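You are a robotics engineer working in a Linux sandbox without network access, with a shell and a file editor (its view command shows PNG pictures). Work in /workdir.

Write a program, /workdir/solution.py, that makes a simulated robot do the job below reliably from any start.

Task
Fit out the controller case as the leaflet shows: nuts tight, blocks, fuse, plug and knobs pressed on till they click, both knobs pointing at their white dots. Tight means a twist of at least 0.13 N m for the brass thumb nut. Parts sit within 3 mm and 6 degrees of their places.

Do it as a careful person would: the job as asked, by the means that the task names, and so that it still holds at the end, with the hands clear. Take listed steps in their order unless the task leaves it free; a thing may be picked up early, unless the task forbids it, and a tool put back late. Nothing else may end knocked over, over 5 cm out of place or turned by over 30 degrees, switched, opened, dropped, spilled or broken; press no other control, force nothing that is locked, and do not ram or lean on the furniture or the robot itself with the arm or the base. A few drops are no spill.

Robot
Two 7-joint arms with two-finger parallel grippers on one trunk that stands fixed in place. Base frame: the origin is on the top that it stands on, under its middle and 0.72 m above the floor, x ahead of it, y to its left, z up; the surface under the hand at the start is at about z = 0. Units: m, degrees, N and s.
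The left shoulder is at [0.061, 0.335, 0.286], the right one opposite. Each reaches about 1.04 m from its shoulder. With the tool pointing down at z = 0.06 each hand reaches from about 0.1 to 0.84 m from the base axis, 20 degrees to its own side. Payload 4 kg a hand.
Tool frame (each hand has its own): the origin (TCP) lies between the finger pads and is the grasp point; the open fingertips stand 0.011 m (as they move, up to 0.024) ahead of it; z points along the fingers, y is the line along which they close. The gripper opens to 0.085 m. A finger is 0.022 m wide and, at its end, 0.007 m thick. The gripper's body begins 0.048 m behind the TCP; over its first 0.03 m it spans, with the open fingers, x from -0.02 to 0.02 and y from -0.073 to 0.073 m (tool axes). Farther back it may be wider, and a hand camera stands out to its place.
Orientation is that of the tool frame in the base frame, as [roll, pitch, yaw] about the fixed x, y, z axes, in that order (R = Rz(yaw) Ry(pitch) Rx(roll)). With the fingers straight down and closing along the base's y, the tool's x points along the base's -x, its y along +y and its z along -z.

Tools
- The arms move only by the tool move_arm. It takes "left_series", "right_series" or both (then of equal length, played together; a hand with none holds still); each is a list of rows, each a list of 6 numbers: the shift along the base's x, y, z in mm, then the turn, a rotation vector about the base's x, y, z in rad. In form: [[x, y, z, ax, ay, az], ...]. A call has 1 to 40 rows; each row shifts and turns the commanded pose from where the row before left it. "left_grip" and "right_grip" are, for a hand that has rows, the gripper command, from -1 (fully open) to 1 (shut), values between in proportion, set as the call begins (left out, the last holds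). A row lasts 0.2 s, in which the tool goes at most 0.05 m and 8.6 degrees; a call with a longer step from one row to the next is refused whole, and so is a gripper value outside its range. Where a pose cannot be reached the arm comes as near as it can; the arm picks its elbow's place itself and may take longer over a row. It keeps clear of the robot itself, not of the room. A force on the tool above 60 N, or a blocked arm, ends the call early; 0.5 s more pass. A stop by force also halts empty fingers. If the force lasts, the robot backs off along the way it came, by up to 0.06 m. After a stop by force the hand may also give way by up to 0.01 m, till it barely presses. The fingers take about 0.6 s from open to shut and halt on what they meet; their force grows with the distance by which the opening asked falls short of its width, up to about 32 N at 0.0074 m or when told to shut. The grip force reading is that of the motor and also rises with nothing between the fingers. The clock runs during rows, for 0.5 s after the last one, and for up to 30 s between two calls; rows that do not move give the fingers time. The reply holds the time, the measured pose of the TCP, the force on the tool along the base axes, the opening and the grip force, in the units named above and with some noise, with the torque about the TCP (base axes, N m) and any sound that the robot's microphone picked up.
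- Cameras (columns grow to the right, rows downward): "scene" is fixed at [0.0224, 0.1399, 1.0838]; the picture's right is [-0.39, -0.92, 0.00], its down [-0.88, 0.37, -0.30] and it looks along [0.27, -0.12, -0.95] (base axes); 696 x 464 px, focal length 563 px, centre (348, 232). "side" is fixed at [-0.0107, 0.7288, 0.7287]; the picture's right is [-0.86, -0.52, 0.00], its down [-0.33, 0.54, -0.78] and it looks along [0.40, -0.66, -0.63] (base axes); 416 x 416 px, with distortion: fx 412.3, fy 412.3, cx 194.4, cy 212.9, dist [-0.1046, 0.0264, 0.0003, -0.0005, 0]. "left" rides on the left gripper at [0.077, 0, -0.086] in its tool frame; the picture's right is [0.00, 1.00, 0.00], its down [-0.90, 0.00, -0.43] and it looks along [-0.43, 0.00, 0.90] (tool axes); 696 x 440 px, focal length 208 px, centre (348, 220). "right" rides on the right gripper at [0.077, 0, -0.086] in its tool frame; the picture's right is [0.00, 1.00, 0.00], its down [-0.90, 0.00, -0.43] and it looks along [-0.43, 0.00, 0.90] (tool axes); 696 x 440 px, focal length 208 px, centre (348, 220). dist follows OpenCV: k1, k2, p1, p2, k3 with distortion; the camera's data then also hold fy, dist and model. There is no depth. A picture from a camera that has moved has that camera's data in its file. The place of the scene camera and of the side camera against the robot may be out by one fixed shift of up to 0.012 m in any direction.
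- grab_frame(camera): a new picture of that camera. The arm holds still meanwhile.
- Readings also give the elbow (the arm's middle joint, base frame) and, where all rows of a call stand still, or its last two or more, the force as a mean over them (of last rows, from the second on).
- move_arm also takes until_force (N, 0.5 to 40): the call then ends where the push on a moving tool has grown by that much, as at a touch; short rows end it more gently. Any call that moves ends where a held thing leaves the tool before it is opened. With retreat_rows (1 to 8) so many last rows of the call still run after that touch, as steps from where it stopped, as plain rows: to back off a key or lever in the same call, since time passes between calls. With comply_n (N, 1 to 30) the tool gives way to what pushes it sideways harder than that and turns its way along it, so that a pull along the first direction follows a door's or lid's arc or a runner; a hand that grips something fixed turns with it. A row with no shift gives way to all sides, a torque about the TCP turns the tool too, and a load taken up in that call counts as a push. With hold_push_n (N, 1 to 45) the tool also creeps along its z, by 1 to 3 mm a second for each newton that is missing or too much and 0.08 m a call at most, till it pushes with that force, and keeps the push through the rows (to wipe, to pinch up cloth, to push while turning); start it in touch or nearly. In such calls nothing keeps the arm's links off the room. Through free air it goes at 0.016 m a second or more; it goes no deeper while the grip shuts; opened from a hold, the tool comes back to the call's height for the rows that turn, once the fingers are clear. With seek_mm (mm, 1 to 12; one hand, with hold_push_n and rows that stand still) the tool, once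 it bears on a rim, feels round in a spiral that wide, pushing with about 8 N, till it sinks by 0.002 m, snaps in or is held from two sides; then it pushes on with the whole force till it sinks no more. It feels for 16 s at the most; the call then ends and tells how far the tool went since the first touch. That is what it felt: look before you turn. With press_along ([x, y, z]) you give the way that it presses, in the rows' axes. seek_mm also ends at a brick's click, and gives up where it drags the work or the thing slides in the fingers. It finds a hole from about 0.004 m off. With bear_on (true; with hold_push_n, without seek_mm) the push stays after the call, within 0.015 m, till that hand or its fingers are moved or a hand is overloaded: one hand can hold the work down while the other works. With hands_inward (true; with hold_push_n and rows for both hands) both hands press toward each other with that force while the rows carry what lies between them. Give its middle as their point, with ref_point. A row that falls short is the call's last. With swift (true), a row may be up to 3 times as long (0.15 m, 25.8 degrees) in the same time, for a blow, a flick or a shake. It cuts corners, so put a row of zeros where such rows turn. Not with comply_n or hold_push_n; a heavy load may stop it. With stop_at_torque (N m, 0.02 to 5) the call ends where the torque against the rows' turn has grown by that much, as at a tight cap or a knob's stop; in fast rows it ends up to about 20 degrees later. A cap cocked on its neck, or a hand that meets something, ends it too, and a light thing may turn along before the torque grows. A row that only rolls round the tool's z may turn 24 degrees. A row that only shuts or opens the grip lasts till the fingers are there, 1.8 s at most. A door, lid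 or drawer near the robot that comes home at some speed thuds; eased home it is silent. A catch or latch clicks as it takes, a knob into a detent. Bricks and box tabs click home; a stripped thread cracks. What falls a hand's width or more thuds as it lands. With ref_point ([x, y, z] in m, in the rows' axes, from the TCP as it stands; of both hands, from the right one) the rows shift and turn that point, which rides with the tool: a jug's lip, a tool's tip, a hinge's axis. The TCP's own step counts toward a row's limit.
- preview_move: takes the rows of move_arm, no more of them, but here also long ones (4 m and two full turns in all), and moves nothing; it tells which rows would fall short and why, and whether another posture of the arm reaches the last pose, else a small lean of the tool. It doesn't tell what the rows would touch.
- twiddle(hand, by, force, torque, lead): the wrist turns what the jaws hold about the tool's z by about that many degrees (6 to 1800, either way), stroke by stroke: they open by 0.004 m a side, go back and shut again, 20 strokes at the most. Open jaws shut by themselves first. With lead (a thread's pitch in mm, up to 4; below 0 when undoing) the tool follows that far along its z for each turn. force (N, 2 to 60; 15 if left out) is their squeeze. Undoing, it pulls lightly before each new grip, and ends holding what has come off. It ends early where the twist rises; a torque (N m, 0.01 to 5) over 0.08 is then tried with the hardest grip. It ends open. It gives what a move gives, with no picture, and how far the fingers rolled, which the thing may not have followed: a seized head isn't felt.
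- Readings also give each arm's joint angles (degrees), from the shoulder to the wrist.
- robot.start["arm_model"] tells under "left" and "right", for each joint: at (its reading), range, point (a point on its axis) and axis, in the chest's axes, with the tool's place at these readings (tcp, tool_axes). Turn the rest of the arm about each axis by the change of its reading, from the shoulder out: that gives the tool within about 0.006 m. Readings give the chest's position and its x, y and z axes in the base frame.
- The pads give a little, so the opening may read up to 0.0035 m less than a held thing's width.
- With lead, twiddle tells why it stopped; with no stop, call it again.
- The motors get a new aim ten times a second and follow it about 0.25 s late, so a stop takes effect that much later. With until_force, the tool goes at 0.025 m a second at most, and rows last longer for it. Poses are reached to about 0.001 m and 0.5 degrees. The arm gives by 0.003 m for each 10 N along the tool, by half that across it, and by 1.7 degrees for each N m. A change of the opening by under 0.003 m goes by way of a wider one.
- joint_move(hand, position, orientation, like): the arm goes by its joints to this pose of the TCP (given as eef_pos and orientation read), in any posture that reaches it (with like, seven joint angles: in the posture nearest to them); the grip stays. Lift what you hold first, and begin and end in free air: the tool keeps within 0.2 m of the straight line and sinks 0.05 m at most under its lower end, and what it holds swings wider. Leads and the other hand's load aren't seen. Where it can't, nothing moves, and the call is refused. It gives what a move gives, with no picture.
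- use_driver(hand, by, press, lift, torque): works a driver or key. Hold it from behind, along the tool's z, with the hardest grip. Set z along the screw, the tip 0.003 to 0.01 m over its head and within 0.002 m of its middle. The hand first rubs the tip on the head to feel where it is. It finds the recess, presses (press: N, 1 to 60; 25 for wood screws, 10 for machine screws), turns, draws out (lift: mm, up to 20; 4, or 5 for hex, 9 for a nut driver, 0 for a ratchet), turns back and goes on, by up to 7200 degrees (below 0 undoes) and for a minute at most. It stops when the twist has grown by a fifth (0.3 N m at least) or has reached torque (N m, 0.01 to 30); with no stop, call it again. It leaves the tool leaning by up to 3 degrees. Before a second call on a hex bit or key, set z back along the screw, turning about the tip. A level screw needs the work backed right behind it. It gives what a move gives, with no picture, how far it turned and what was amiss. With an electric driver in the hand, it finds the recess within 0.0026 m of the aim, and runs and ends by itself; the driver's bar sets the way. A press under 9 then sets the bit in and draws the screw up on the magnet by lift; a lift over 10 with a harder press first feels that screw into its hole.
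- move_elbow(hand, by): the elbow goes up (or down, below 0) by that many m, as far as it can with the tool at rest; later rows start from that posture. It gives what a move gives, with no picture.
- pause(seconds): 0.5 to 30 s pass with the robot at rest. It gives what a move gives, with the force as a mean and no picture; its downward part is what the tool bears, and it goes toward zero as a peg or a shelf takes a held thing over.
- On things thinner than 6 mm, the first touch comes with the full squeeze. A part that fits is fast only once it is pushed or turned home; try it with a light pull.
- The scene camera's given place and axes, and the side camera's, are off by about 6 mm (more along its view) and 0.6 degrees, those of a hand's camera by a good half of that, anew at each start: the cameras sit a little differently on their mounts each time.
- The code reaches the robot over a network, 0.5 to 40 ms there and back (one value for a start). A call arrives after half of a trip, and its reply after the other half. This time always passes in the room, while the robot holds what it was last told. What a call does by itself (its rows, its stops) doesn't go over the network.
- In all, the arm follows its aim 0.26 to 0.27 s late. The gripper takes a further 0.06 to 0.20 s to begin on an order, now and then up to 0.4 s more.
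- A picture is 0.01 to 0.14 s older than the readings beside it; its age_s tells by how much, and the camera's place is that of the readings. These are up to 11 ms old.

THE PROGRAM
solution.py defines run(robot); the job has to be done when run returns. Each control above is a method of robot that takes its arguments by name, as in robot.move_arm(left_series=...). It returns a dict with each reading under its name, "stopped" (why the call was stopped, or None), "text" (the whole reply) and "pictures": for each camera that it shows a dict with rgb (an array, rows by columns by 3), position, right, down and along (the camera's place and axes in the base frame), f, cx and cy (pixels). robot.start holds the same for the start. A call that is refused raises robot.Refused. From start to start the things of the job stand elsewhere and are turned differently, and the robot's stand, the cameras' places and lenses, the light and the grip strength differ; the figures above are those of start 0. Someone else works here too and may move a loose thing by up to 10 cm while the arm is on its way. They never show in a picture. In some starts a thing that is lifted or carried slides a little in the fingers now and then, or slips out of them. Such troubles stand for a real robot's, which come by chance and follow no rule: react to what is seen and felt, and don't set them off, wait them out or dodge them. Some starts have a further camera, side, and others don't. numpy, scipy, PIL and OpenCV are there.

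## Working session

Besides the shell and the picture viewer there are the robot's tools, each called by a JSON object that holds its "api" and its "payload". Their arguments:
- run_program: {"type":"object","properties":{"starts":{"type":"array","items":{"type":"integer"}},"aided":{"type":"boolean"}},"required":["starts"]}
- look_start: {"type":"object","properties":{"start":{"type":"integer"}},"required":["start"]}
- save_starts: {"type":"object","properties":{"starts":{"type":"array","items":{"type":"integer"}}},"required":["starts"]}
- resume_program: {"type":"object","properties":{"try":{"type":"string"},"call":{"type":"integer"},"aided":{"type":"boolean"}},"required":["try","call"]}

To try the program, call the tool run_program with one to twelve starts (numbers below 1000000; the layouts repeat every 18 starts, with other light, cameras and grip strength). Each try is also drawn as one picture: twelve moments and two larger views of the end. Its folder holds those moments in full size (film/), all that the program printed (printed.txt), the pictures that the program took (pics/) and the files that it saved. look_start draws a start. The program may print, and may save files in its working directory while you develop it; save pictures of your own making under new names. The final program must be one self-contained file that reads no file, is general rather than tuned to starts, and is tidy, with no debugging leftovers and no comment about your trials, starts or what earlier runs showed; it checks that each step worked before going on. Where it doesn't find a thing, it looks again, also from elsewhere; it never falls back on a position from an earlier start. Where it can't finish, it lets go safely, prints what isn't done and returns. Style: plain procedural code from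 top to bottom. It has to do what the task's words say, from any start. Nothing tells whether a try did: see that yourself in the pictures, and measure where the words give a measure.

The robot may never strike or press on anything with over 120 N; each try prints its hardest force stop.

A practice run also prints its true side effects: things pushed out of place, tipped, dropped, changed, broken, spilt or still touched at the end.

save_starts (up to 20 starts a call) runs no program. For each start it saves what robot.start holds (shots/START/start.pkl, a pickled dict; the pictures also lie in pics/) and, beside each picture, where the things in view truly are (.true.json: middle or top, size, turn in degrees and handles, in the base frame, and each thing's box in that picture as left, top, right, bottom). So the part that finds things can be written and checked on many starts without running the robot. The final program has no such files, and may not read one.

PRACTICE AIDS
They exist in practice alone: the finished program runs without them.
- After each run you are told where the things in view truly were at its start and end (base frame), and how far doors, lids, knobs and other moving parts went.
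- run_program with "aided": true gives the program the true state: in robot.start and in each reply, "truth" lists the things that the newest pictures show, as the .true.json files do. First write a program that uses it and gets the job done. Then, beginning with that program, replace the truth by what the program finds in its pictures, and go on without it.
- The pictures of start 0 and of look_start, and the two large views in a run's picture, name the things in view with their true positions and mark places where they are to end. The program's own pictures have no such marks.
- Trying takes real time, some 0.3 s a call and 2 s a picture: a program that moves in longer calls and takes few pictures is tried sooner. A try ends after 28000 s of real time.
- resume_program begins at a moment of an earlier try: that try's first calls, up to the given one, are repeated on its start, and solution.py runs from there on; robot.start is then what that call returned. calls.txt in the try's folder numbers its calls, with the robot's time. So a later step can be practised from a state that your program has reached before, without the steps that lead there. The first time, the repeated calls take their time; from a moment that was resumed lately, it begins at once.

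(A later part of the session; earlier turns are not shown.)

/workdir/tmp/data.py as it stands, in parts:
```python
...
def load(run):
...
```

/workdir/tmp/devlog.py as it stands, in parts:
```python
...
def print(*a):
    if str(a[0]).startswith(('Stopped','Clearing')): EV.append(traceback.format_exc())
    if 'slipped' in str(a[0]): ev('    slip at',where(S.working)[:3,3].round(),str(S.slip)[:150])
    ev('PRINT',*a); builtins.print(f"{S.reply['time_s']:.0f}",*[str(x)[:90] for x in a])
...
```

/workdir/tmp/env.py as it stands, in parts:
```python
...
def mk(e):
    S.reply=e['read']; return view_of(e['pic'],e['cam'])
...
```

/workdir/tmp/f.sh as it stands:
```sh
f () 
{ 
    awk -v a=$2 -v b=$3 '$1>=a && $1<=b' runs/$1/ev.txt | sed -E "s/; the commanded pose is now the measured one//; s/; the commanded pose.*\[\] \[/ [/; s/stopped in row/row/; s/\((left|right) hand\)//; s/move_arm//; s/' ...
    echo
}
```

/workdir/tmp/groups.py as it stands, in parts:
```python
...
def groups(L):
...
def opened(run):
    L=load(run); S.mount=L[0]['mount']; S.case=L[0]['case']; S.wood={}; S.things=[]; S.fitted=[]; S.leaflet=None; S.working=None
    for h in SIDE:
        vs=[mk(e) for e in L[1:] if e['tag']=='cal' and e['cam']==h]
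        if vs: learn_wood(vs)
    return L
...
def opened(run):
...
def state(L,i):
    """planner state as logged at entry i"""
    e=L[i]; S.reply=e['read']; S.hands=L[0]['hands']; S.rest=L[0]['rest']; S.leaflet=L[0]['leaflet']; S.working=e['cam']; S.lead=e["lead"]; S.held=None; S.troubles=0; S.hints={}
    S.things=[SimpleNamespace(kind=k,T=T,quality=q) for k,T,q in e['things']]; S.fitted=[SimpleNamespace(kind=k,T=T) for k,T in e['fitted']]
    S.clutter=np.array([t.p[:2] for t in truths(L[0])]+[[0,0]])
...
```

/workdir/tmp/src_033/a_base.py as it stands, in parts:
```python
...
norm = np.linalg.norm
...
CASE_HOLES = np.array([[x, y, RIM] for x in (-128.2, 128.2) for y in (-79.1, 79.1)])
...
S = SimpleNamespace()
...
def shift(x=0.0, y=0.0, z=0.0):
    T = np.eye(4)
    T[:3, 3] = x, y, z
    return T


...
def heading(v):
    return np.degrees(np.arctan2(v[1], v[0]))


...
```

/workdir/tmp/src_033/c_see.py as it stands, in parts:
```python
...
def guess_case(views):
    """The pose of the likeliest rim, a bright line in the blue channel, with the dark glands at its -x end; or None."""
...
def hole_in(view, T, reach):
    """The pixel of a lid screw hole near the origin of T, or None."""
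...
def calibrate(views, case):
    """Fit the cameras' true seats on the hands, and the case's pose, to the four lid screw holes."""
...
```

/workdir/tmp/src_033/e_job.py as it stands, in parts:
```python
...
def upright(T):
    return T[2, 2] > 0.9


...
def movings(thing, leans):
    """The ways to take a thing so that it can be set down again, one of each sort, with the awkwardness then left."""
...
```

{"api": "run_program", "payload": {"starts": [20,21,22,23,24,27,29,30], "aided": true}}

```text
start 20: the program ran to its end; ended at 1006 s after 618 calls; force stops 0; side effects: none; picture: runs/033_start20/film.png
truly, at the start (base frame, m): circuit board middle [0.339, -0.224, 0.018], turned -61.0 degrees; brass thumb nut middle [0.312, 0.337, 0.008], turned 61.0 degrees; brass thumb nut middle [0.452, 0.353, 0.008], turned -62.0 degrees; brass thumb nut middle [0.485, 0.218, 0.008], turned 92.0 degrees; four-way terminal block middle [0.284, 0.245, 0.011], turned 78.0 degrees; three-way terminal block middle [0.428, 0.297, 0.011], turned 24.0 degrees; four-way terminal block middle [0.375, 0.214, 0.011], turned -126.0 degrees; pointer knob middle [0.474, 0.264, 0.01], turned -73.0 degrees; pointer knob middle [0.552, 0.279, 0.01], turned -83.0 degrees; cube fuse middle [0.107, -0.027, 0.011], turned 69.0 degrees; switch plug middle [0.491, 0.162, 0.009], turned -6.0 degrees; orange switch lead middle [0.377, 0.11, 0.038]; controller leaflet middle [0.679, 0.01, 0.133], turned -90.0 degrees; folded orange t-shirt middle [0.398, 0.548, 0.029], turned -89.0 degrees; folded orange t-shirt middle [0.405, 0.551, 0.009], turned -91.0 degrees
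truly, at the end (base frame, m): circuit board middle [0.405, 0.01, 0.049], turned -90.0 degrees; brass thumb nut middle [0.365, 0.055, 0.041], turned 87.0 degrees; brass thumb nut middle [0.365, -0.035, 0.041], turned -139.0 degrees; brass thumb nut middle [0.365, 0.01, 0.041], turned 87.0 degrees; four-way terminal block middle [0.324, 0.062, 0.044], turned 90.0 degrees; three-way terminal block middle [0.324, 0.01, 0.044], turned -90.0 degrees; four-way terminal block middle [0.324, -0.042, 0.044], turned -90.0 degrees; pointer knob middle [0.477, -0.04, 0.051], turned -90.0 degrees; pointer knob middle [0.427, -0.04, 0.051], turned -88.0 degrees; cube fuse middle [0.477, 0.01, 0.044], turned 90.0 degrees; switch plug middle [0.471, 0.058, 0.042], turned -90.0 degrees; folded orange t-shirt middle [0.398, 0.548, 0.029], turned -89.0 degrees; folded orange t-shirt middle [0.405, 0.551, 0.009], turned -91.0 degrees
truly, parts that move: second ball valve lever turns from 90 (shut) to 0 (open) degrees: -0 at the start, -0 to -0 on the way, -0 at the end
1000 The case is fitted out.
wall 1523 MB 344

start 21: the program ran to its end; ended at 1553 s after 1010 calls; force stops 0; side effects: none; picture: runs/033_start21/film.png
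truly, at the start (base frame, m): circuit board middle [0.384, -0.3, 0.018], turned -174.0 degrees; brass thumb nut middle [0.227, 0.247, 0.008], turned 52.0 degrees; brass thumb nut middle [0.328, 0.297, 0.008], turned -7.0 degrees; brass thumb nut middle [0.441, 0.236, 0.008], turned 128.0 degrees; four-way terminal block middle [0.179, 0.174, 0.011], turned -51.0 degrees; three-way terminal block middle [0.349, 0.232, 0.011], turned -2.0 degrees; four-way terminal block middle [0.387, 0.284, 0.011], turned 80.0 degrees; pointer knob middle [0.432, 0.292, 0.01], turned 144.0 degrees; pointer knob middle [0.556, 0.297, 0.01], turned -29.0 degrees; cube fuse middle [0.205, -0.359, 0.011], turned 128.0 degrees; switch plug middle [0.393, 0.214, 0.009], turned 74.0 degrees; orange switch lead middle [0.35, 0.134, 0.03]; folded orange t-shirt middle [0.399, 0.548, 0.029], turned -89.0 degrees; folded orange t-shirt middle [0.406, 0.551, 0.009], turned -91.0 degrees; controller leaflet middle [0.656, -0.051, 0.133], turned -86.0 degrees
truly, at the end (base frame, m): circuit board middle [0.405, 0.01, 0.049], turned -90.0 degrees; brass thumb nut middle [0.365, 0.055, 0.041], turned 8.0 degrees; brass thumb nut middle [0.365, -0.035, 0.041], turned 10.0 degrees; brass thumb nut middle [0.365, 0.01, 0.041], turned 101.0 degrees; four-way terminal block middle [0.324, 0.062, 0.044], turned -90.0 degrees; three-way terminal block middle [0.324, 0.01, 0.044], turned -90.0 degrees; four-way terminal block middle [0.324, -0.042, 0.044], turned 90.0 degrees; pointer knob middle [0.475, 0.19, 0.007], turned 68.0 degrees; pointer knob middle [0.556, 0.297, 0.01], turned -29.0 degrees; cube fuse middle [0.477, 0.01, 0.045], turned -91.0 degrees; switch plug middle [0.393, 0.214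, 0.009], turned 74.0 degrees; folded orange t-shirt middle [0.399, 0.548, 0.029], turned -89.0 degrees; folded orange t-shirt middle [0.406, 0.551, 0.009], turned -91.0 degrees
859 knob: the knob slipped out of the fingers
1548 Stopped because the knob couldn't be fitted. Not fitted: knob, knob, plug.
wall 2131 MB 344

start 22: the program ran to its end; ended at 1154 s after 741 calls; force stops 0; side effects: none; picture: runs/033_start22/film.png
truly, at the start (base frame, m): circuit board middle [0.381, -0.238, 0.018], turned 161.0 degrees; brass thumb nut middle [0.289, 0.21, 0.008], turned -54.0 degrees; brass thumb nut middle [0.305, 0.351, 0.008], turned -38.0 degrees; brass thumb nut middle [0.28, 0.304, 0.008], turned 165.0 degrees; four-way terminal block middle [0.184, 0.31, 0.011], turned -136.0 degrees; three-way terminal block middle [0.364, 0.233, 0.011], turned 12.0 degrees; four-way terminal block middle [0.525, 0.191, 0.011], turned -110.0 degrees; pointer knob middle [0.6, 0.282, 0.01], turned -129.0 degrees; pointer knob middle [0.518, 0.248, 0.01], turned 111.0 degrees; cube fuse middle [0.154, -0.143, 0.011], turned 147.0 degrees; switch plug middle [0.462, 0.15, 0.009], turned 100.0 degrees; orange switch lead middle [0.381, 0.128, 0.046]; folded orange t-shirt middle [0.398, 0.548, 0.029], turned -89.0 degrees; folded orange t-shirt middle [0.405, 0.551, 0.009], turned -91.0 degrees; controller leaflet middle [0.679, 0.01, 0.133], turned -90.0 degrees
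truly, at the end (base frame, m): circuit board middle [0.405, 0.01, 0.049], turned -90.0 degrees; brass thumb nut middle [0.365, -0.035, 0.041], turned -106.0 degrees; brass thumb nut middle [0.365, 0.055, 0.041], turned -37.0 degrees; brass thumb nut middle [0.365, 0.01, 0.041], turned -124.0 degrees; four-way terminal block middle [0.324, 0.063, 0.044], turned 90.0 degrees; three-way terminal block middle [0.324, 0.011, 0.044], turned 90.0 degrees; four-way terminal block middle [0.324, -0.041, 0.044], turned -90.0 degrees; pointer knob middle [0.427, -0.04, 0.051], turned -89.0 degrees; pointer knob middle [0.477, -0.04, 0.051], turned -87.0 degrees; cube fuse middle [0.477, 0.01, 0.045], turned -89.0 degrees; switch plug middle [0.472, 0.058, 0.043], turned -90.0 degrees; folded orange t-shirt middle [0.398, 0.548, 0.029], turned -89.0 degrees; folded orange t-shirt middle [0.405, 0.551, 0.009], turned -91.0 degrees
1048 plug: the fingers didn't close on the plug alone
1073 plug: the fingers didn't close on the plug alone
1099 plug: the fingers didn't close on the plug alone
1149 The case is fitted out.
wall 1801 MB 348

start 23: the program ran to its end; ended at 1043 s after 628 calls; force stops 0; side effects: none; picture: runs/033_start23/film.png
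truly, at the start (base frame, m): circuit board middle [0.313, -0.232, 0.018], turned 88.0 degrees; brass thumb nut middle [0.169, 0.325, 0.008], turned 67.0 degrees; brass thumb nut middle [0.298, 0.227, 0.008], turned -81.0 degrees; brass thumb nut middle [0.491, 0.222, 0.008], turned -32.0 degrees; four-way terminal block middle [0.245, 0.161, 0.011], turned -58.0 degrees; three-way terminal block middle [0.303, 0.287, 0.011], turned -103.0 degrees; four-way terminal block middle [0.375, 0.212, 0.011], turned -95.0 degrees; pointer knob middle [0.551, 0.301, 0.01], turned -15.0 degrees; pointer knob middle [0.6, 0.31, 0.01], turned 88.0 degrees; cube fuse middle [0.322, -0.362, 0.011], turned 99.0 degrees; switch plug middle [0.464, 0.165, 0.009], turned 141.0 degrees; orange switch lead middle [0.372, 0.138, 0.041]; folded orange t-shirt middle [0.399, 0.548, 0.029], turned -89.0 degrees; folded orange t-shirt middle [0.406, 0.551, 0.009], turned -91.0 degrees; controller leaflet middle [0.669, 0.028, 0.133], turned -92.0 degrees
truly, at the end (base frame, m): circuit board middle [0.405, 0.01, 0.049], turned -90.0 degrees; brass thumb nut middle [0.365, 0.055, 0.041], turned 142.0 degrees; brass thumb nut middle [0.365, -0.035, 0.041], turned 24.0 degrees; brass thumb nut middle [0.365, 0.01, 0.041], turned -63.0 degrees; four-way terminal block middle [0.324, 0.062, 0.044], turned -90.0 degrees; three-way terminal block middle [0.324, 0.01, 0.044], turned -90.0 degrees; four-way terminal block middle [0.324, -0.042, 0.044], turned -90.0 degrees; pointer knob middle [0.427, -0.04, 0.051], turned -90.0 degrees; pointer knob middle [0.477, -0.04, 0.051], turned -90.0 degrees; cube fuse middle [0.477, 0.01, 0.045], turned 91.0 degrees; switch plug middle [0.471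, 0.058, 0.043], turned -91.0 degrees; folded orange t-shirt middle [0.399, 0.548, 0.029], turned -89.0 degrees; folded orange t-shirt middle [0.406, 0.551, 0.009], turned -91.0 degrees
1037 The case is fitted out.
wall 1603 MB 338

start 24: the program ran to its end; ended at 1153 s after 695 calls; force stops 0; side effects: none; picture: runs/033_start24/film.png
truly, at the start (base frame, m): circuit board middle [0.272, -0.184, 0.018], turned -81.0 degrees; brass thumb nut middle [0.243, 0.218, 0.008], turned -113.0 degrees; brass thumb nut middle [0.398, 0.297, 0.008], turned 86.0 degrees; brass thumb nut middle [0.481, 0.294, 0.008], turned -154.0 degrees; four-way terminal block middle [0.181, 0.197, 0.011], turned -132.0 degrees; three-way terminal block middle [0.302, 0.243, 0.011], turned -110.0 degrees; four-way terminal block middle [0.422, 0.211, 0.011], turned -97.0 degrees; pointer knob middle [0.48, 0.237, 0.01], turned 77.0 degrees; pointer knob middle [0.377, 0.243, 0.01], turned -173.0 degrees; cube fuse middle [0.318, -0.33, 0.011], turned -110.0 degrees; switch plug middle [0.462, 0.137, 0.009], turned 141.0 degrees; orange switch lead middle [0.371, 0.13, 0.038]; folded orange t-shirt middle [0.398, 0.548, 0.029], turned -89.0 degrees; controller leaflet middle [0.656, -0.08, 0.133], turned -92.0 degrees; folded orange t-shirt middle [0.405, 0.551, 0.009], turned -91.0 degrees
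truly, at the end (base frame, m): circuit board middle [0.405, 0.01, 0.049], turned -90.0 degrees; brass thumb nut middle [0.365, 0.055, 0.041], turned -53.0 degrees; brass thumb nut middle [0.365, -0.035, 0.041], turned 12.0 degrees; brass thumb nut middle [0.365, 0.01, 0.041], turned -121.0 degrees; four-way terminal block middle [0.324, -0.042, 0.044], turned 90.0 degrees; three-way terminal block middle [0.324, 0.01, 0.044], turned -90.0 degrees; four-way terminal block middle [0.324, 0.062, 0.044], turned -90.0 degrees; pointer knob middle [0.477, -0.04, 0.051], turned -90.0 degrees; pointer knob middle [0.427, -0.04, 0.051], turned -89.0 degrees; cube fuse middle [0.477, 0.01, 0.045], turned -90.0 degrees; switch plug middle [0.471, 0.058, 0.042], turned -90.0 degrees; folded orange t-shirt middle [0.398, 0.548, 0.029], turned -89.0 degrees; folded orange t-shirt middle [0.405, 0.551, 0.009], turned -91.0 degrees
1079 plug: the plug has shifted in the fingers
1146 The case is fitted out.
wall 1723 MB 346

start 27: the program ran to its end; ended at 359 s after 197 calls; force stops 0; side effects: none; picture: runs/033_start27/film.png
truly, at the start (base frame, m): circuit board middle [0.395, -0.533, 0.018], turned -65.0 degrees; brass thumb nut middle [0.255, -0.109, 0.008], turned 158.0 degrees; brass thumb nut middle [0.216, -0.038, 0.008], turned -136.0 degrees; brass thumb nut middle [0.361, 0.021, 0.008], turned 71.0 degrees; four-way terminal block middle [0.113, -0.234, 0.011], turned 34.0 degrees; three-way terminal block middle [0.248, -0.178, 0.011], turned 118.0 degrees; four-way terminal block middle [0.412, -0.088, 0.011], turned 5.0 degrees; pointer knob middle [0.503, -0.118, 0.01], turned -53.0 degrees; pointer knob middle [0.566, -0.034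, 0.01], turned -126.0 degrees; cube fuse middle [0.219, -0.373, 0.011], turned -160.0 degrees; switch plug middle [0.484, -0.179, 0.009], turned -92.0 degrees; controller leaflet middle [0.664, -0.336, 0.133], turned -93.0 degrees; orange switch lead middle [0.354, -0.187, 0.029]
truly, at the end (base frame, m): circuit board middle [0.395, -0.533, 0.018], turned -65.0 degrees; brass thumb nut middle [0.255, -0.109, 0.008], turned 158.0 degrees; brass thumb nut middle [0.216, -0.038, 0.008], turned -136.0 degrees; brass thumb nut middle [0.361, 0.021, 0.008], turned 71.0 degrees; four-way terminal block middle [0.113, -0.234, 0.011], turned 34.0 degrees; three-way terminal block middle [0.248, -0.178, 0.011], turned 118.0 degrees; four-way terminal block middle [0.412, -0.088, 0.011], turned 5.0 degrees; pointer knob middle [0.503, -0.118, 0.01], turned -53.0 degrees; pointer knob middle [0.566, -0.034, 0.01], turned -126.0 degrees; cube fuse middle [0.219, -0.373, 0.011], turned -160.0 degrees; switch plug middle [0.484, -0.179, 0.009], turned -92.0 degrees; folded orange t-shirt middle [0.399, 0.248, 0.029], turned -89.0 degrees
353 Stopped because the case wasn't found. Not fitted: board, nut, nut, nut, block4, block3, b
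wall 429 MB 192

start 29: the program ran to its end; ended at 1114 s after 675 calls; force stops 0; side effects: none; picture: runs/033_start29/film.png
truly, at the start (base frame, m): circuit board middle [0.249, -0.246, 0.018], turned 159.0 degrees; brass thumb nut middle [0.037, 0.257, 0.008], turned -84.0 degrees; brass thumb nut middle [0.324, 0.33, 0.008], turned -62.0 degrees; brass thumb nut middle [0.368, 0.247, 0.008], turned 21.0 degrees; four-way terminal block middle [0.193, 0.264, 0.011], turned 21.0 degrees; three-way terminal block middle [0.204, 0.214, 0.011], turned -4.0 degrees; four-way terminal block middle [0.25, 0.25, 0.011], turned -73.0 degrees; pointer knob middle [0.304, 0.238, 0.01], turned -21.0 degrees; pointer knob middle [0.415, 0.147, 0.01], turned -2.0 degrees; cube fuse middle [0.105, -0.162, 0.011], turned 38.0 degrees; switch plug middle [0.361, 0.145, 0.009], turned 150.0 degrees; controller leaflet middle [0.562, 0.039, 0.133], turned -88.0 degrees; orange switch lead middle [0.268, 0.134, 0.038]; folded orange t-shirt middle [0.298, 0.548, 0.029], turned -89.0 degrees; folded orange t-shirt middle [0.305, 0.551, 0.009], turned -91.0 degrees
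truly, at the end (base frame, m): circuit board middle [0.305, 0.01, 0.049], turned -90.0 degrees; brass thumb nut middle [0.265, 0.055, 0.041], turned 101.0 degrees; brass thumb nut middle [0.265, 0.01, 0.041], turned 17.0 degrees; brass thumb nut middle [0.265, -0.035, 0.041], turned 14.0 degrees; four-way terminal block middle [0.224, 0.062, 0.044], turned 90.0 degrees; three-way terminal block middle [0.224, 0.01, 0.044], turned -90.0 degrees; four-way terminal block middle [0.223, -0.042, 0.044], turned -90.0 degrees; pointer knob middle [0.376, -0.04, 0.051], turned -89.0 degrees; pointer knob middle [0.326, -0.04, 0.051], turned -90.0 degrees; cube fuse middle [0.377, 0.01, 0.044], turned 89.0 degrees; switch plug middle [0.371, 0.058, 0.042], turned -91.0 degrees; folded orange t-shirt middle [0.298, 0.548, 0.029], turned -89.0 degrees; folded orange t-shirt middle [0.305, 0.551, 0.009], turned -91.0 degrees
1109 The case is fitted out.
wall 1654 MB 335

start 30: the program ran to its end; ended at 1032 s after 647 calls; force stops 0; side effects: none; picture: runs/033_start30/film.png
truly, at the start (base frame, m): circuit board middle [0.401, -0.288, 0.018], turned -171.0 degrees; brass thumb nut middle [0.155, 0.218, 0.008], turned -40.0 degrees; brass thumb nut middle [0.454, 0.292, 0.008], turned 141.0 degrees; brass thumb nut middle [0.345, 0.342, 0.008], turned 118.0 degrees; four-way terminal block middle [0.214, 0.238, 0.011], turned -84.0 degrees; three-way terminal block middle [0.259, 0.229, 0.011], turned -87.0 degrees; four-way terminal block middle [0.478, 0.209, 0.011], turned -67.0 degrees; pointer knob middle [0.401, 0.284, 0.01], turned -97.0 degrees; pointer knob middle [0.397, 0.331, 0.01], turned 130.0 degrees; cube fuse middle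 [0.283, -0.287, 0.011], turned 178.0 degrees; switch plug middle [0.466, 0.137, 0.009], turned 55.0 degrees; orange switch lead middle [0.377, 0.101, 0.038]; folded orange t-shirt middle [0.399, 0.548, 0.029], turned -89.0 degrees; folded orange t-shirt middle [0.406, 0.551, 0.009], turned -91.0 degrees; controller leaflet middle [0.655, 0.064, 0.133], turned -91.0 degrees
truly, at the end (base frame, m): circuit board middle [0.405, 0.01, 0.049], turned -90.0 degrees; brass thumb nut middle [0.365, 0.055, 0.041], turned -92.0 degrees; brass thumb nut middle [0.365, 0.01, 0.041], turned 115.0 degrees; brass thumb nut middle [0.365, -0.035, 0.041], turned 15.0 degrees; four-way terminal block middle [0.324, -0.041, 0.044], turned -90.0 degrees; three-way terminal block middle [0.324, 0.011, 0.044], turned -90.0 degrees; four-way terminal block middle [0.325, 0.063, 0.044], turned -90.0 degrees; pointer knob middle [0.477, -0.04, 0.051], turned -90.0 degrees; pointer knob middle [0.427, -0.04, 0.051], turned -89.0 degrees; cube fuse middle [0.478, 0.01, 0.045], turned 90.0 degrees; switch plug middle [0.472, 0.058, 0.042], turned -91.0 degrees; folded orange t-shirt middle [0.399, 0.548, 0.029], turned -89.0 degrees; folded orange t-shirt middle [0.406, 0.551, 0.009], turned -91.0 degrees
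1026 The case is fitted out.
wall 1610 MB 345
```

```bash
cd /workdir && source tmp/f.sh && f 033_start21 820 1130; f 033_start27 0 400; cat src/c_see.py
```

```text
821 height_seen #77 0.14 fuse[477, 10, 45] y178 t0 q1.63 (err [0.2, 0.1, -0.3] -1 tilt 2) off [-0.4, 0.1, -0.1]
821 == fit knob
831 inspect knob [432.0, 292.0, 10.0] #78+3 -> knob[432, 291, 10] y-124 t0 q1.50 (err [0.2, -0.5, -0.5] 2 tilt 0) | others: []
831 pick knob left lean 0 cost -4 w15 g35 across -135 [0.0, 0.0, 22.5]
846 pointing knob[432, 292, 10] y-124 t0 q0.97 (err [-0.4, -0.4, -0.5] 2 tilt 0)
846 confirm #81 left lean 0 knob[432, 292, 10] y-124 t0 q1.45 (err [-0.2, -0.5, -0.5] 2 tilt 0) moved [-0.4, 0.1, 0.0] final err [-0.4, -0.4, -0.5] 2 tilt 0)
850 shut 14.8 [430.6, 291.0, 32.1]
859 slip at [482.0, 190.0, 142.0] (joint_move, swing, <genexpr>, travel)
859 PRINT knob: the knob slipped out of the fingers
866 inspect knob [483.0, 189.0, 10.0] #82+3 -> None | others: [knob[392, 217, 13] y138 t19 q0.65 (err [-42.9, -29.2, 3.0] 93 tilt 180)]
878 inspect knob [434.0, 246.0, 10.0] #85+3 -> knob[435, 246, 10] y0 t180 q1.46 (err [-0.4, -0.0, -0.5] -45 tilt 180) | others: [knob[556, 297, 10] y61 t0 q0.82 (err [0.3
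878 plan inf
878 staging knob (1731, left, 45, [475.0, 190.0, 8.0], 0.0, -165)
878 pick knob left lean 45 cost 1731 w15 g35 across 15 [-1.3, 0.0, 26.4]
892 confirm #88 left lean 45 knob[435, 246, 10] y2 t180 q1.39 (err [-0.1, -0.1, -0.5] -43 tilt 180) moved [0.3, -0.1, 0.0] final err [-0.1, -0.1, -0.5] -43 tilt 180)
896 shut 14.8 [429.3, 264.8, 28.0]
916 {until_force: 3} -> row 8 : the force on the tool changed [] [493.9, 194.7, 26.8] F [-0.7, 0.4, 0.1] gap 14.5
931 inspect knob [476.0, 189.0, 7.0] #89+3 -> knob[476, 190, 8] y-49 t90 q1.24 (err [0.2, 0.4, 0.5] 117 tilt 90) | others: []
931 plan inf
931 staging knob (1471, left, 0, [475.0, 190.0, 7.0], -0.0, 15)
931 pick knob left lean 0 cost 1471 w19 g39 across -165 [0.0, 0.0, 19.0]
942 confirm #92 left lean 0 knob[476, 190, 8] y-46 t90 q1.25 (err [0.2, 0.4, 0.5] 120 tilt 90) moved [0.0, -0.0, 0.0] final err [0.2, 0.4, 0.5] 120 tilt 90)
946 shut 19.6 [477.1, 190.7, 26.6]
954 {until_force: 3} -> row 8 : the force on the tool changed [] [475.3, 189.2, 26.5] F [0.4, -0.2, 0.6] gap 18.8
966 inspect knob [475.0, 189.0, 7.0] #93+3 -> knob[475, 190, 8] y-48 t90 q1.24 (err [0.0, -0.1, 0.5] 117 tilt 90) | others: []
966 plan inf
966 staging knob (1472, left, 0, [475.0, 190.0, 8.0], 0.0, 16)
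966 pick knob left lean 0 cost 1472 w19 g39 across -164 [0.0, 0.0, 19.0]
975 confirm #96 left lean 0 knob[475, 190, 8] y-44 t90 q1.22 (err [-0.2, 0.1, 0.5] 121 tilt 90) moved [-0.3, 0.2, 0.0] final err [-0.2, 0.1, 0.5] 121 tilt 90)
980 shut 18.5 [475.2, 190.2, 26.3]
988 {until_force: 3} -> row 8 : the force on the tool changed [] [474.9, 189.8, 26.1] F [-0.2, -0.9, 1.2] gap 18.5
999 inspect knob [475.0, 190.0, 7.0] #97+3 -> knob[475, 189, 8] y-47 t90 q1.23 (err [-0.2, -0.5, 0.5] 117 tilt 90) | others: []
999 plan inf
999 staging knob (1448, left, 0, [475.0, 190.0, 7.0], 0.0, 16)
999 pick knob left lean 0 cost 1448 w19 g39 across -164 [0.0, 0.0, 19.0]
1008 confirm #100 left lean 0 knob[475, 190, 8] y-45 t90 q1.27 (err [-0.2, -0.3, 0.5] 119 tilt 90) moved [-0.0, 0.2, 0.0] final err [-0.2, -0.3, 0.5] 119 tilt 90)
1013 shut 19.1 [475.0, 189.9, 26.5]
1020 {until_force: 3} -> row 7 : the force on the tool changed [] [474.8, 189.3, 27.6] F [0.5, 0.6, 1.4] gap 18.9
1033 inspect knob [475.0, 189.0, 9.0] #101+3 -> knob[475, 189, 8] y-47 t90 q1.23 (err [-0.2, -0.6, 0.5] 117 tilt 90) | others: []
1033 plan inf
1033 staging knob (1480, left, 0, [475.0, 190.0, 7.0], 0.0, 17)
1033 pick knob left lean 0 cost 1480 w15 g35 across -73 [0.0, 0.0, 19.0]
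1042 confirm #104 left lean 0 knob[475, 189, 8] y-49 t90 q1.19 (err [-0.2, -0.9, 0.5] 115 tilt 90) moved [-0.0, -0.2, 0.0] final err [-0.2, -0.9, 0.5] 115 tilt 90)
1047 shut 14.6 [474.5, 189.3, 26.2]
1054 {until_force: 3} -> row 8 : the force on the tool changed [] [474.9, 189.3, 26.1] F [-0.5, -0.7, 0.3] gap 14.6
1066 inspect knob [475.0, 189.0, 7.0] #105+3 -> knob[476, 189, 8] y-163 t90 q1.28 (err [-0.3, -0.6, 0.5] 0 tilt 90) | others: [knob[393, 212, 19] y135 t146 q0.67 (err [-8
1066 plan inf
1066 staging knob (1456, left, 0, [475.0, 190.0, 7.0], 0.0, -208)
1066 pick knob left lean 0 cost 1456 w19 g39 across -163 [-0.0, 0.0, 19.0]
1078 confirm #108 left lean 0 knob[476, 190, 8] y-163 t90 q1.30 (err [0.2, -0.5, 0.5] -0 tilt 90) moved [0.5, 0.1, 0.0] final err [0.2, -0.5, 0.5] -0 tilt 90)
1083 shut 18.7 [475.7, 189.3, 26.3]
1092 {until_force: 3} -> row 7 : the force on the tool changed [] [474.7, 189.8, 26.2] F [0.9, 0.3, 0.9] gap 18.7
1105 inspect knob [475.0, 190.0, 7.0] #109+3 -> knob[475, 190, 8] y152 t90 q1.21 (err [-0.1, -0.2, 0.5] 0 tilt 90) | others: [knob[556, 297, 10] y42 t0 q0.71 (err [0.3, 0
1105 plan inf
1105 staging knob (1473, left, 0, [475.0, 190.0, 8.0], 0.0, -208)
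1105 pick knob left lean 0 cost 1473 w15 g35 across -118 [-0.0, 0.0, 19.0]
1117 confirm #112 left lean 0 knob[475, 190, 8] y152 t90 q1.29 (err [-0.0, -0.5, 0.5] 0 tilt 90) moved [0.1, -0.3, 0.0] final err [-0.0, -0.5, 0.5] 0 tilt 90)
1122 shut 14.3 [474.5, 189.1, 26.0]
1129 {until_force: 3} -> row 8 : the force on the tool changed [] [475.0, 190.7, 26.0] F [0.0, -0.2, 1.5] gap 14.3

353 PRINT Stopped because the case wasnt found. Not fitted: board, nut, nut, nut, block4, block3, block4, fuse, knob, knob, plug.



# ---------------------------------------------------------------- pictures

def view_of(picture, hand=None):
    """A picture with its camera. A hand's camera is placed by the tool's reading, and its fingers are masked."""
    given = shift(*np.array(picture["position"]) * 1000)
    given[:3, :3] = np.transpose([picture["right"], picture["down"], picture["along"]])
    rgb = picture["rgb"][:360 if hand else None].astype(np.float32)
    view = SimpleNamespace(rgb=rgb, given=given, hand=hand, f=picture["f"], free=np.ones(rgb.shape[:2], np.float32),
                           centre=np.float32([picture["cx"], picture["cy"]]) - 0.5, hues={}, key=None)
    if hand:
        view.given = where(hand) @ shift(*LENS) @ turn("y", -25.5) @ turn("z", 90)
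        balls = gripper(opening(hand))
        for side in (-1, 1):
            finger = balls[(balls[:, 3] == 0) & (balls[:, 1] * side >= 0), :3]
            for piece in (finger[finger[:, 2] > -25], finger[finger[:, 2] < -10]):
                hull = cv2.convexHull(project(view, apply(where(hand), piece)).astype(np.int32))
                cv2.fillConvexPoly(view.free, hull, 0)
        view.free = cv2.erode(view.free, np.ones((7, 7)))
    return view


def camera(view):
    return view.given @ S.mount[view.hand]


def project(view, points):
    T = camera(view)
    p = (points - T[:3, 3]) @ T[:3, :3]
    return p[..., :2] / np.maximum(p[..., 2:], 1e-3) * view.f + view.centre


def ground(view, pixels, z):
    """Where the rays through these pixels meet the level plane at height z."""
    T = camera(view)
    rays = (np.asarray(pixels) - view.centre) / view.f @ T[:3, :2].T + T[:3, 2]
    return T[:3, 3] + rays * (z - T[2, 3]) / np.minimum(rays[..., 2:], -1e-3)


def sample(image, pixels):
    """The image's values at a 2-D array of pixel positions; zero outside."""
    pixels = np.clip(pixels, -9, 9999).astype(np.float32)
    return cv2.remap(image, pixels[..., 0], pixels[..., 1], cv2.INTER_LINEAR)


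def plane(T, half_x, half_y, step):
    """A raster of points in the x-y plane of a frame, x along its columns."""
    x, y = np.meshgrid(np.arange(-half_x, half_x + step / 2, step), np.arange(-half_y, half_y + step / 2, step))
    return apply(T, np.stack([x, y, 0 * x], -1))


def sweep(feature, points, step, pattern, half, yaws):
    """The best score and flat pose of a pattern(x, y) on a feature map over a raster of points."""
    best = (-np.inf, None)
    for yaw in yaws:
        local = plane(turn("z", -yaw), half, half, step)
        template = pattern(local[..., 0], local[..., 1]).astype(np.float32)
        _, score, _, (i, j) = cv2.minMaxLoc(cv2.matchTemplate(feature, template, cv2.TM_CCORR))
        if score > best[0]:
            x, y, z = points[j + len(local) // 2, i + len(local) // 2]
            best = (score, flat(x, y, yaw, z))
    return best



# ---------------------------------------------------------------- the case

def rim_pattern(x, y):
    d = np.abs(np.maximum(np.abs(x) - 136.5, np.abs(y) - 87))
    line, beside = d < 3.5, (d > 7) & (d < 16)
    return line / line.sum() - beside / beside.sum()


def guess_case(views):
    """The pose of the likeliest rim, a bright line in the blue channel, with the dark glands at its -x end; or None."""
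    points, guesses = plane(shift(450, 0, RIM), 600, 900, 3), []
    for view in views:
        pixels = project(view, points)
        blue = np.log(sample(view.rgb[..., 2], pixels) + 20)
        ridge = np.clip(cv2.morphologyEx(blue, cv2.MORPH_TOPHAT, np.ones((5, 5))), 0, 0.25)
        ridge *= cv2.erode(sample(view.free, pixels), np.ones((5, 5)))
        guesses.append(sweep(ridge, points, 3, rim_pattern, 183, np.arange(-90, 90, 2)))
    score, T = max(guesses, key=lambda guess: guess[0])
    dark = np.vstack([grid((-165, -155), range(-60, 30, 8), [45]), grid((-125, -118), (58, 66), [50])])
    ends, lighter = apply(at_height(T, 0), [dark, dark * (-1, -1, 1)]), 0
    for view in views:
        light = np.log(sample(view.rgb, project(view, ends)) + 20).mean(2)
        lighter += ((light[1] - light[0]) * sample(view.free, project(view, ends)).min(0)).sum()
    return None if score < 0.05 else at_height(T, 0) @ turn("z", 180 * (lighter < 0))


def hole_in(view, T, reach):
    """The pixel of a lid screw hole near the origin of T, or None."""
    step, size = 0.4, 5.2
    pixels = project(view, plane(T, size + reach, size + reach, step))
    n = len(pixels) // 2
    if sample(view.free, pixels)[n - 6:n + 7, n - 6:n + 7].min() < 1:
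        return None
    template = blur((norm(plane(np.eye(4), size, size, step), axis=2) >= 2.6).astype(np.float32), 1.5)
    match = cv2.matchTemplate(sample(view.rgb.sum(2), pixels), template, cv2.TM_CCOEFF_NORMED)
    _, score, _, (i, j) = cv2.minMaxLoc(match)
    if score < 0.65 or min(i, j) == 0 or max(i, j) == len(match) - 1:
        return None
    fine = [(c - a) / (2 * (2 * b - a - c) + 1e-9) for a, b, c in (match[j, i - 1:i + 2], match[j - 1:j + 2, i])]
    return project(view, apply(T, np.r_[(np.array([i, j]) + fine) * step - reach, 0]))


def calibrate(views, case):
    """Fit the cameras' true seats on the hands, and the case's pose, to the four lid screw holes."""
    x = np.r_[case[:2, 3], heading(case[:2, 0]), np.zeros(12)]

    def residuals(x):
        S.mount["left"], S.mount["right"] = nudge(x[3:].reshape(2, 6))
        return np.concatenate([project(view, apply(flat(*x[:3]), hole)) - pixel for view, hole, pixel in seen]
                              + [x[3:] / np.tile(np.repeat((27, 2.7), 3), 2)])

    S.mount.update(left=np.eye(4), right=np.eye(4))
    for reach, scale in ((20, 3), (14, 2), (6, 0.5), (2, 0.2)):
        seen = [(view, hole, hole_in(view, flat(*x[:3]) @ shift(*hole), reach)) for view in views for hole in CASE_HOLES]
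        seen = [sighting for sighting in seen if sighting[2] is not None]
        x = least_squares(residuals, x, loss="soft_l1", f_scale=scale).x
    both_ways = all(sum(view.hand == hand and s * view.given[:3, 0] @ case[:3, 0] > 0 for view, _, _ in seen) > 3
                    for hand in S.hands for s in (-1, 1))
    return flat(*x[:3]) if both_ways and np.median(np.abs(residuals(x))) < 0.4 else None
```

```bash
cd /workdir && export OMP_NUM_THREADS=1 OPENBLAS_NUM_THREADS=1 && cat tmp/env.py | head -40; cat > tmp/t1.py <<'E'
exec(open('/workdir/tmp/groups.py').read())
L=opened('033_start21'); state(L,92)
print(len(S.lead), [(t.kind,t.T[:3,3].round()) for t in S.things])
k=[t for t in S.things if t.kind=='knob' and not upright(t.T)][0]
for w in movings(k,(45,-45)): print(w.hand,round(w.cost),round(w.left,1),w.width,round(heading(w.take[:2,1])))
print(S.lead[norm(S.lead[:,:2]-k.T[:2,3],axis=1)<70].round().astype(int).tolist())
E
python tmp/t1.py
```

```text
import sys,time; sys.path.insert(0,'/workdir/tmp')
from data import *
exec(''.join(open(f'/workdir/src/{n}.py').read() for n in SRC))
np.set_printoptions(suppress=True,precision=2,linewidth=200)
import json
S.mount={None:np.eye(4),'left':np.eye(4),'right':np.eye(4)}
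def mk(e):
    S.reply=e['read']; return view_of(e['pic'],e['cam'])
def truecase(L):
    lead=[x for x in L[0]['truth'] if 'lead' in x['name']][0]; cs=[c for c in lead['corners'] if abs(c[2]-0.057)<0.0015]
    c=np.array(cs[0])*1000-SWITCH; return flat(c[0],c[1],0)
cal 033_start21 [395.     9.87] -0.05
391 [('knob', array([556., 297.,  10.])), ('knob', array([476., 190.,   8.])), ('plug', array([393., 214.,   9.]))]
left 141 1.0 19 15
left 146 1.0 15 105
left 199 1.0 15 -75
right 10316 0.0 15 -75
[[412, 165, 46], [415, 162, -2], [415, 165, 1], [415, 168, 37], [415, 171, 37], [418, 165, -2], [418, 168, 4], [418, 171, 7], [418, 174, 28], [418, 177, 25], [418, 180, 25], [418, 183, 22], [418, 186, 19], [421, 171, 1], [421, 174, 4], [421, 177, 7], [421, 180, 10], [421, 183, 10], [421, 186, 10], [424, 177, 1], [424, 180, 1], [424, 183, 1], [424, 186, 1], [417, 168, 4], [419, 168, 2], [419, 170, 2], [419, 172, 4], [421, 170, 0], [421, 172, 2], [421, 174, 2], [421, 176, 4], [421, 178, 4], [421, 192, 4], [421, 194, 6], [421, 196, 8], [423, 176, 2], [423, 178, 2], [423, 180, 4], [423, 182, 4], [423, 184, 4], [423, 186, 4], [423, 188, 6], [423, 190, 6], [423, 192, 6], [423, 194, 8], [413, 162, 2], [413, 164, 6], [415, 162, -2], [415, 164, 2], [415, 166, 4], [417, 162, -4], [417, 164, -2], [417, 166, 0], [417, 168, 4], [417, 170, 6], [419, 164, -4], [419, 166, -2], [419, 168, 0], [419, 170, 2], [419, 172, 4], [419, 174, 6], [419, 196, 8], [413, 163, 0], [413, 177, 66], [415, 163, 2], [415, 165, 0], [415, 167, -2], [415, 177, 62], [417, 163, 4], [417, 165, 4], [417, 167, 2], [417, 169, 0], [417, 177, 60], [417, 179, 60], [419, 167, 4], [419, 169, 2], [419, 171, 0], [419, 173, -2], [419, 175, -4], [419, 177, 54], [419, 179, 56], [421, 169, 6], [421, 171, 4], [421, 173, 2], [421, 175,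 2], [421, 177, 0], [421, 179, 50], [421, 181, -2], [421, 183, -2], [421, 185, -2], [421, 187, -2], [421, 189, 0], [421, 191, 2], [421, 193, 4], [421, 195, 6], [423, 173, 8], [423, 175, 10], [423, 177, 8], [423, 179, 40], [423, 181, 6], [423, 183, 6], [423, 185, 4], [423, 187, 4], [423, 189, 6], [423, 191, 8], [423, 193, 8], [423, 195, 8], [425, 177, 20], [425, 179, 24], [425, 181, 20], [425, 183, 14], [425, 185, 12], [425, 187, 10], [425, 189, 8], [408, 206, 10], [410, 206, 12], [410, 208, 12], [412, 204, 10], [412, 206, 10], [412, 208, 12], [414, 202, 8], [414, 204, 10], [414, 206, 12], [416, 200, 8], [416, 202, 10], [416, 204, 10], [418, 198, 8], [418, 200, 8], [418, 202, 10], [420, 176, 4], [420, 178, 6], [420, 192, 4], [420, 194, 6], [420, 196, 6], [420, 198, 8], [422, 176, 2], [422, 178, 2], [422, 180, 4], [422, 182, 4], [422, 184, 4], [422, 186, 4], [422, 188, 4], [422, 190, 6], [422, 192, 6], [422, 194, 8], [424, 180, 2], [424, 182, 4], [424, 184, 4], [410, 207, 10], [410, 209, 10], [412, 163, 2], [412, 205, 10], [412, 207, 10], [414, 163, 2], [414, 165, 2], [414, 203, 8], [414, 205, 8], [416, 165, 2], [416, 167, 2], [416, 201, 8], [416, 203, 8], [416, 205, 8], [418, 167, 2], [418, 169, 2], [418, 171, 2], [418, 197, 4], [418, 199, 6], [418, 201, 8], [418, 203, 8], [420, 169, 2], [420, 171, 2], [420, 173, 2], [420, 175, 2], [420, 177, 0], [420, 193, 2], [420, 195, 4], [420, 197, 6], [420, 199, 8], [422, 173, 4], [422, 175, 2], [422, 177, 2], [422, 179, 2], [422, 181, 2], [422, 183, 2], [422, 185, 2], [422, 187, 2], [422, 189, 4], [422, 191, 4], [422, 193, 6], [422, 195, 6], [424, 179, 6], [424, 181, 6], [424, 183, 4], [424, 185, 6], [424, 187, 6], [424, 189, 8]]
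```

```bash
cd /workdir && export OMP_NUM_THREADS=1 OPENBLAS_NUM_THREADS=1 && cat > tmp/t2.py <<'E'
exec(open('/workdir/tmp/groups.py').read())
L=load('033_start27')
for i,e in enumerate(L[1:],1): print(i,e['tag'],e['cam'],round(e['t']),(np.array(e['pic']['position'])*1000).round(), round(heading(e['pic']['right'])))
E
python tmp/t2.py; grep -c . runs/033_start27/calls.txt; grep -i refus runs/033_start27/calls.txt | head
```

```text
1 cal left 11 [ 332. -330.  400.] 180
2 cal left 14 [ 392. -310.  290.] 180
3 cal left 16 [ 393. -335.  226.] 180
4 cal left 26 [ 393. -245.  226.] 0
5 cal right 36 [ 332. -331.  401.] 180
6 cal right 38 [ 392. -311.  291.] 180
7 cal right 41 [ 392. -336.  227.] 180
8 cal right 51 [ 393. -246.  227.] 0
9 cal right 54 [ 392. -271.  291.] 0
10 cal right 57 [ 332. -250.  401.] 0
11 find_case right 62 [296. -88. 451.] 30
12 find_case right 65 [312. 103. 451.] 30
13 cal left 85 [ 339. -324.  400.] 180
14 cal left 88 [ 399. -304.  291.] 180
15 cal left 90 [ 399. -329.  226.] 180
16 cal left 100 [ 399. -239.  226.] 0
17 cal right 109 [ 338. -245.  401.] 0
18 cal right 112 [ 398. -266.  291.] 0
19 cal right 114 [ 398. -240.  226.] 0
20 cal right 124 [ 398. -330.  227.] -180
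21 cal right 127 [ 398. -305.  290.] 180
22 cal right 130 [ 338. -325.  400.] 180
23 find_case right 135 [ 352. -427.  450.] 180
24 find_case right 138 [ 525. -347.  451.] -150
25 cal left 155 [ 336. -321.  400.] 180
26 cal left 158 [ 396. -302.  290.] 180
27 cal left 160 [ 396. -326.  227.] 180
28 cal left 170 [ 396. -236.  226.] 0
29 cal right 180 [ 335. -322.  401.] 180
30 cal right 182 [ 395. -302.  291.] 180
31 cal right 185 [ 395. -326.  227.] 180
32 cal right 195 [ 395. -237.  227.] 0
33 cal right 198 [ 395. -262.  290.] 0
34 cal right 201 [ 335. -242.  401.] 0
35 find_case right 207 [291. 220. 451.] 30
36 find_case right 210 [480. 191. 451.] 0
37 cal left 229 [ 338. -324.  400.] 180
38 cal left 232 [ 399. -304.  290.] 180
39 cal left 234 [ 399. -329.  226.] 180
40 cal left 244 [ 399. -240.  227.] 0
41 cal right 253 [ 338. -246.  400.] 0
42 cal right 256 [ 398. -265.  290.] 0
43 cal right 258 [ 398. -240.  227.] 0
44 cal right 268 [ 398. -330.  226.] 180
45 cal right 272 [ 398. -305.  291.] 180
46 cal right 274 [ 338. -325.  401.] 180
47 find_case right 278 [ 358. -279.  450.] -180
48 find_case right 281 [ 528. -190.  450.] -150
49 cal left 299 [ 340. -324.  401.] -180
50 cal left 302 [ 399. -304.  291.] -180
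51 cal left 304 [ 399. -329.  227.] -180
52 cal left 314 [ 399. -239.  227.] 0
53 cal right 323 [ 338. -325.  401.] 180
54 cal right 326 [ 398. -305.  291.] 180
55 cal right 329 [ 398. -330.  227.] 180
56 cal right 338 [ 398. -240.  226.] 0
57 cal right 342 [ 398. -266.  291.] 0
58 cal right 345 [ 338. -245.  401.] 0
59 find_case right 350 [312.  47. 450.] 60
60 find_case right 353 [503.  63. 451.] 30
197
```

```bash
cd /workdir && export OMP_NUM_THREADS=1 OPENBLAS_NUM_THREADS=1 && cat > tmp/t2.py <<'E'
exec(open('/workdir/tmp/groups.py').read())
L=load('033_start27'); S.hands=['left','right']
vs=[mk(e) for e in L[1:11]]
c=guess_case(vs[1::3]); print(c[:2,3],heading(c[:2,0]))
print(calibrate(vs,c)); S.hands=['right']; c2=calibrate(vs,c); print(c2[:2,3],heading(c2[:2,0]),S.mount['left'][:3,3],S.mount['right'][:3,3])
for v in vs: print(v.hand,[hole_in(v,c2@shift(*h),2) is not None for h in CASE_HOLES])
cv2.imwrite('tmp/a.png',np.vstack([vs[3].rgb,vs[7].rgb])[...,::-1])
E
python tmp/t2.py
```

```text
[ 399. -285.] 0.0
None
[ 395.03 -289.83] -0.004363750442593886 [ 0.3  -1.17  5.38] [ 1.83 -2.22  1.36]
left [True, True, True, True]
left [True, True, True, True]
left [True, False, True, False]
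left [True, False, True, False]
right [True, True, True, True]
right [True, True, True, True]
right [True, False, True, False]
right [True, False, True, False]
right [True, True, True, True]
right [True, True, True, True][ WARN:0@3.361] global loadsave.cpp:1063 imwrite_ Unsupported depth image for selected encoder is fallbacked to CV_8U.
```

View /workdir/tmp/a.png

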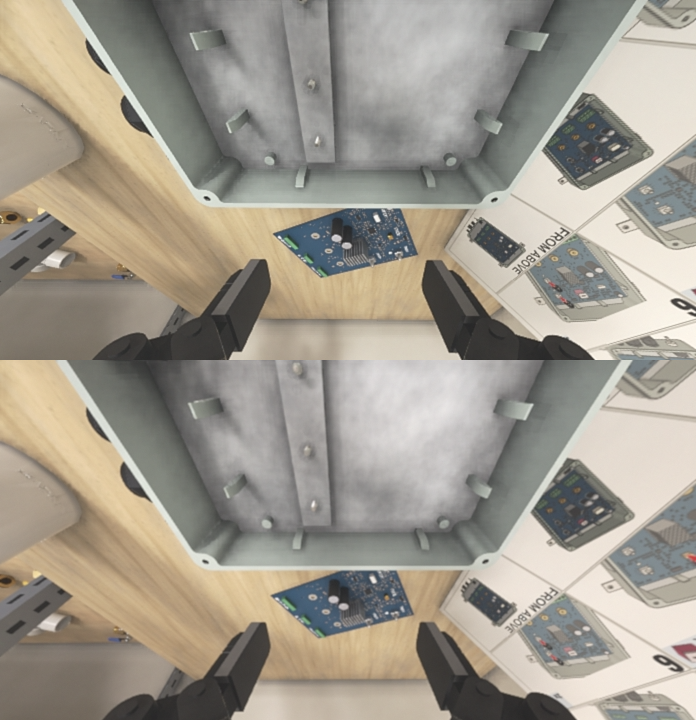

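```bash
cd /workdir && source tmp/f.sh && f 033_start22 1010 1160; f 033_start24 1035 1160
```

```text
1010 {until_force: 3} -> row 8 : the force on the tool changed [] [425.9, 209.6, 29.7] F [-0.2, 0.5, 0.4] gap 13.4
1028 inspect plug [432.0, 198.0, 7.0] #107+3 -> plug[443, 186, 9] y-149 t0 q1.38 (err [0.1, 0.6, 0.0] 0 tilt 0) | others: []
1028 pick plug right lean 0 cost -3 w21 g41 across -59 [0.0, 0.0, 22.0]
1043 confirm #110 right lean 0 plug[444, 186, 9] y-150 t0 q1.13 (err [0.5, 1.0, 0.0] -1 tilt 0) moved [0.4, 0.4, 0.0] 
1047 shut 27.4 [443.6, 186.1, 30.8]
1048 PRINT plug: the fingers didnt close on the plug alone
1058 inspect plug [444.0, 186.0, 9.0] #111+3 -> plug[447, 179, 9] y-152 t0 q1.38 (err [-0.0, 0.7, 0.0] 0 tilt 0) | others: []
1058 pick plug right lean 0 cost -18 w21 g41 across -62 [0.0, 0.0, 22.0]
1068 confirm #114 right lean 0 plug[447, 179, 9] y-153 t0 q1.14 (err [-0.0, 0.9, 0.0] -1 tilt 0) moved [0.0, 0.1, 0.0] 
1072 shut 27.5 [446.1, 178.6, 31.5]
1073 PRINT plug: the fingers didnt close on the plug alone
1083 inspect plug [447.0, 179.0, 9.0] #115+3 -> plug[450, 171, 9] y-157 t0 q1.34 (err [-0.2, 0.3, 0.0] 0 tilt 0) | others: []
1083 pick plug right lean 0 cost -17 w21 g41 across -67 [-0.0, 0.0, 22.0]
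1092 confirm #118 right lean 0 plug[450, 172, 9] y-158 t0 q1.15 (err [-0.3, 0.6, 0.0] -1 tilt 0) moved [-0.1, 0.3, 0.0] 
1098 shut 27.6 [450.5, 171.6, 31.1]
1099 PRINT plug: the fingers didnt close on the plug alone
1108 inspect plug [450.0, 172.0, 9.0] #119+3 -> plug[453, 164, 9] y-159 t0 q1.12 (err [0.0, -0.1, 0.0] 1 tilt 0) | others: []
1108 pick plug right lean 0 cost 91 w21 g33 across -69 [0.0, 0.0, 22.0]
1119 confirm #122 right lean 0 plug[453, 164, 9] y-161 t0 q1.16 (err [-0.4, 0.3, 0.0] -1 tilt 0) moved [-0.4, 0.3, 0.0] 
1123 shut 21.4 [452.6, 164.9, 32.3]
1138 check_hold #123 right lean 0 plug[472, 58, 69] y-0 t4 q0.65 (err [1.1, -0.6, -1.0] 1 tilt 6) moved [-0.4, -0.0, -0.4] pitch 4.1 believed err [0.7, -0.6, -0.9] 1 tilt
1141 {until_force: 12} -> row 8 : the force on the tool changed [heard: snap] [471.7, 57.9, 65.6] F [1.2, 0.4, -3.6] gap 21.4
1149 height_seen #125 0.31 plug[472, 58, 43] y0 t0 q1.35 (err [-0.2, 0.3, 0.1] 0 tilt 5) off [0.7, -0.0, 0.3]
1149 PRINT The case is fitted out.

1055 confirm #109 left lean 30 plug[462, 137, 9] y-129 t0 q1.64 (err [0.5, -0.4, 0.0] -0 tilt 0) moved [1.2, -0.4, 0.0] 
1060 shut 21.0 [467.5, 142.2, 32.6]
1079 check_hold #110 left lean 30 plug[472, 58, 69] y0 t1 q1.21 (err [0.4, -0.2, 0.0] -1 tilt 1) moved [1.4, -0.0, 0.3] pitch -1.4 believed err [-1.0, -0.1, -0.2] -1 tilt
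1079 PRINT plug: the plug has shifted in the fingers
1097 {until_force: 3} -> row 8 : the force on the tool changed [] [448.0, 173.4, 32.6] F [1.0, -0.3, 0.4] gap 21.0
1110 inspect plug [448.0, 166.0, 9.0] #111+3 -> plug[448, 164, 9] y-90 t0 q1.48 (err [0.3, -0.6, 0.0] -1 tilt 0) | others: []
1110 pick plug left lean 0 cost -45 w21 g41 across -180 [0.0, 0.0, 22.0]
1118 confirm #114 left lean 0 plug[448, 164, 9] y-90 t0 q1.46 (err [0.3, -0.5, 0.0] -1 tilt 0) moved [-0.1, 0.1, 0.0] 
1122 shut 21.3 [447.6, 164.7, 30.5]
1133 check_hold #115 left lean 0 plug[469, 57, 67] y0 t1 q1.31 (err [-1.8, 0.2, -2.0] 0 tilt 1) moved [-1.5, 0.0, 1.2] pitch -1.2 believed err [-0.2, 0.2, -0.4] 0 tilt 1)
1137 {until_force: 12} -> row 8 : the force on the tool changed [heard: snap] [470.7, 58.2, 63.8] F [0.7, -0.7, -0.2] gap 21.3
1146 height_seen #117 0.76 plug[470, 58, 42] y-0 t0 q1.40 (err [-0.6, 0.1, -0.0] -0 tilt 0) off [-0.6, 0.6, -0.8]
1146 PRINT The case is fitted out.
```

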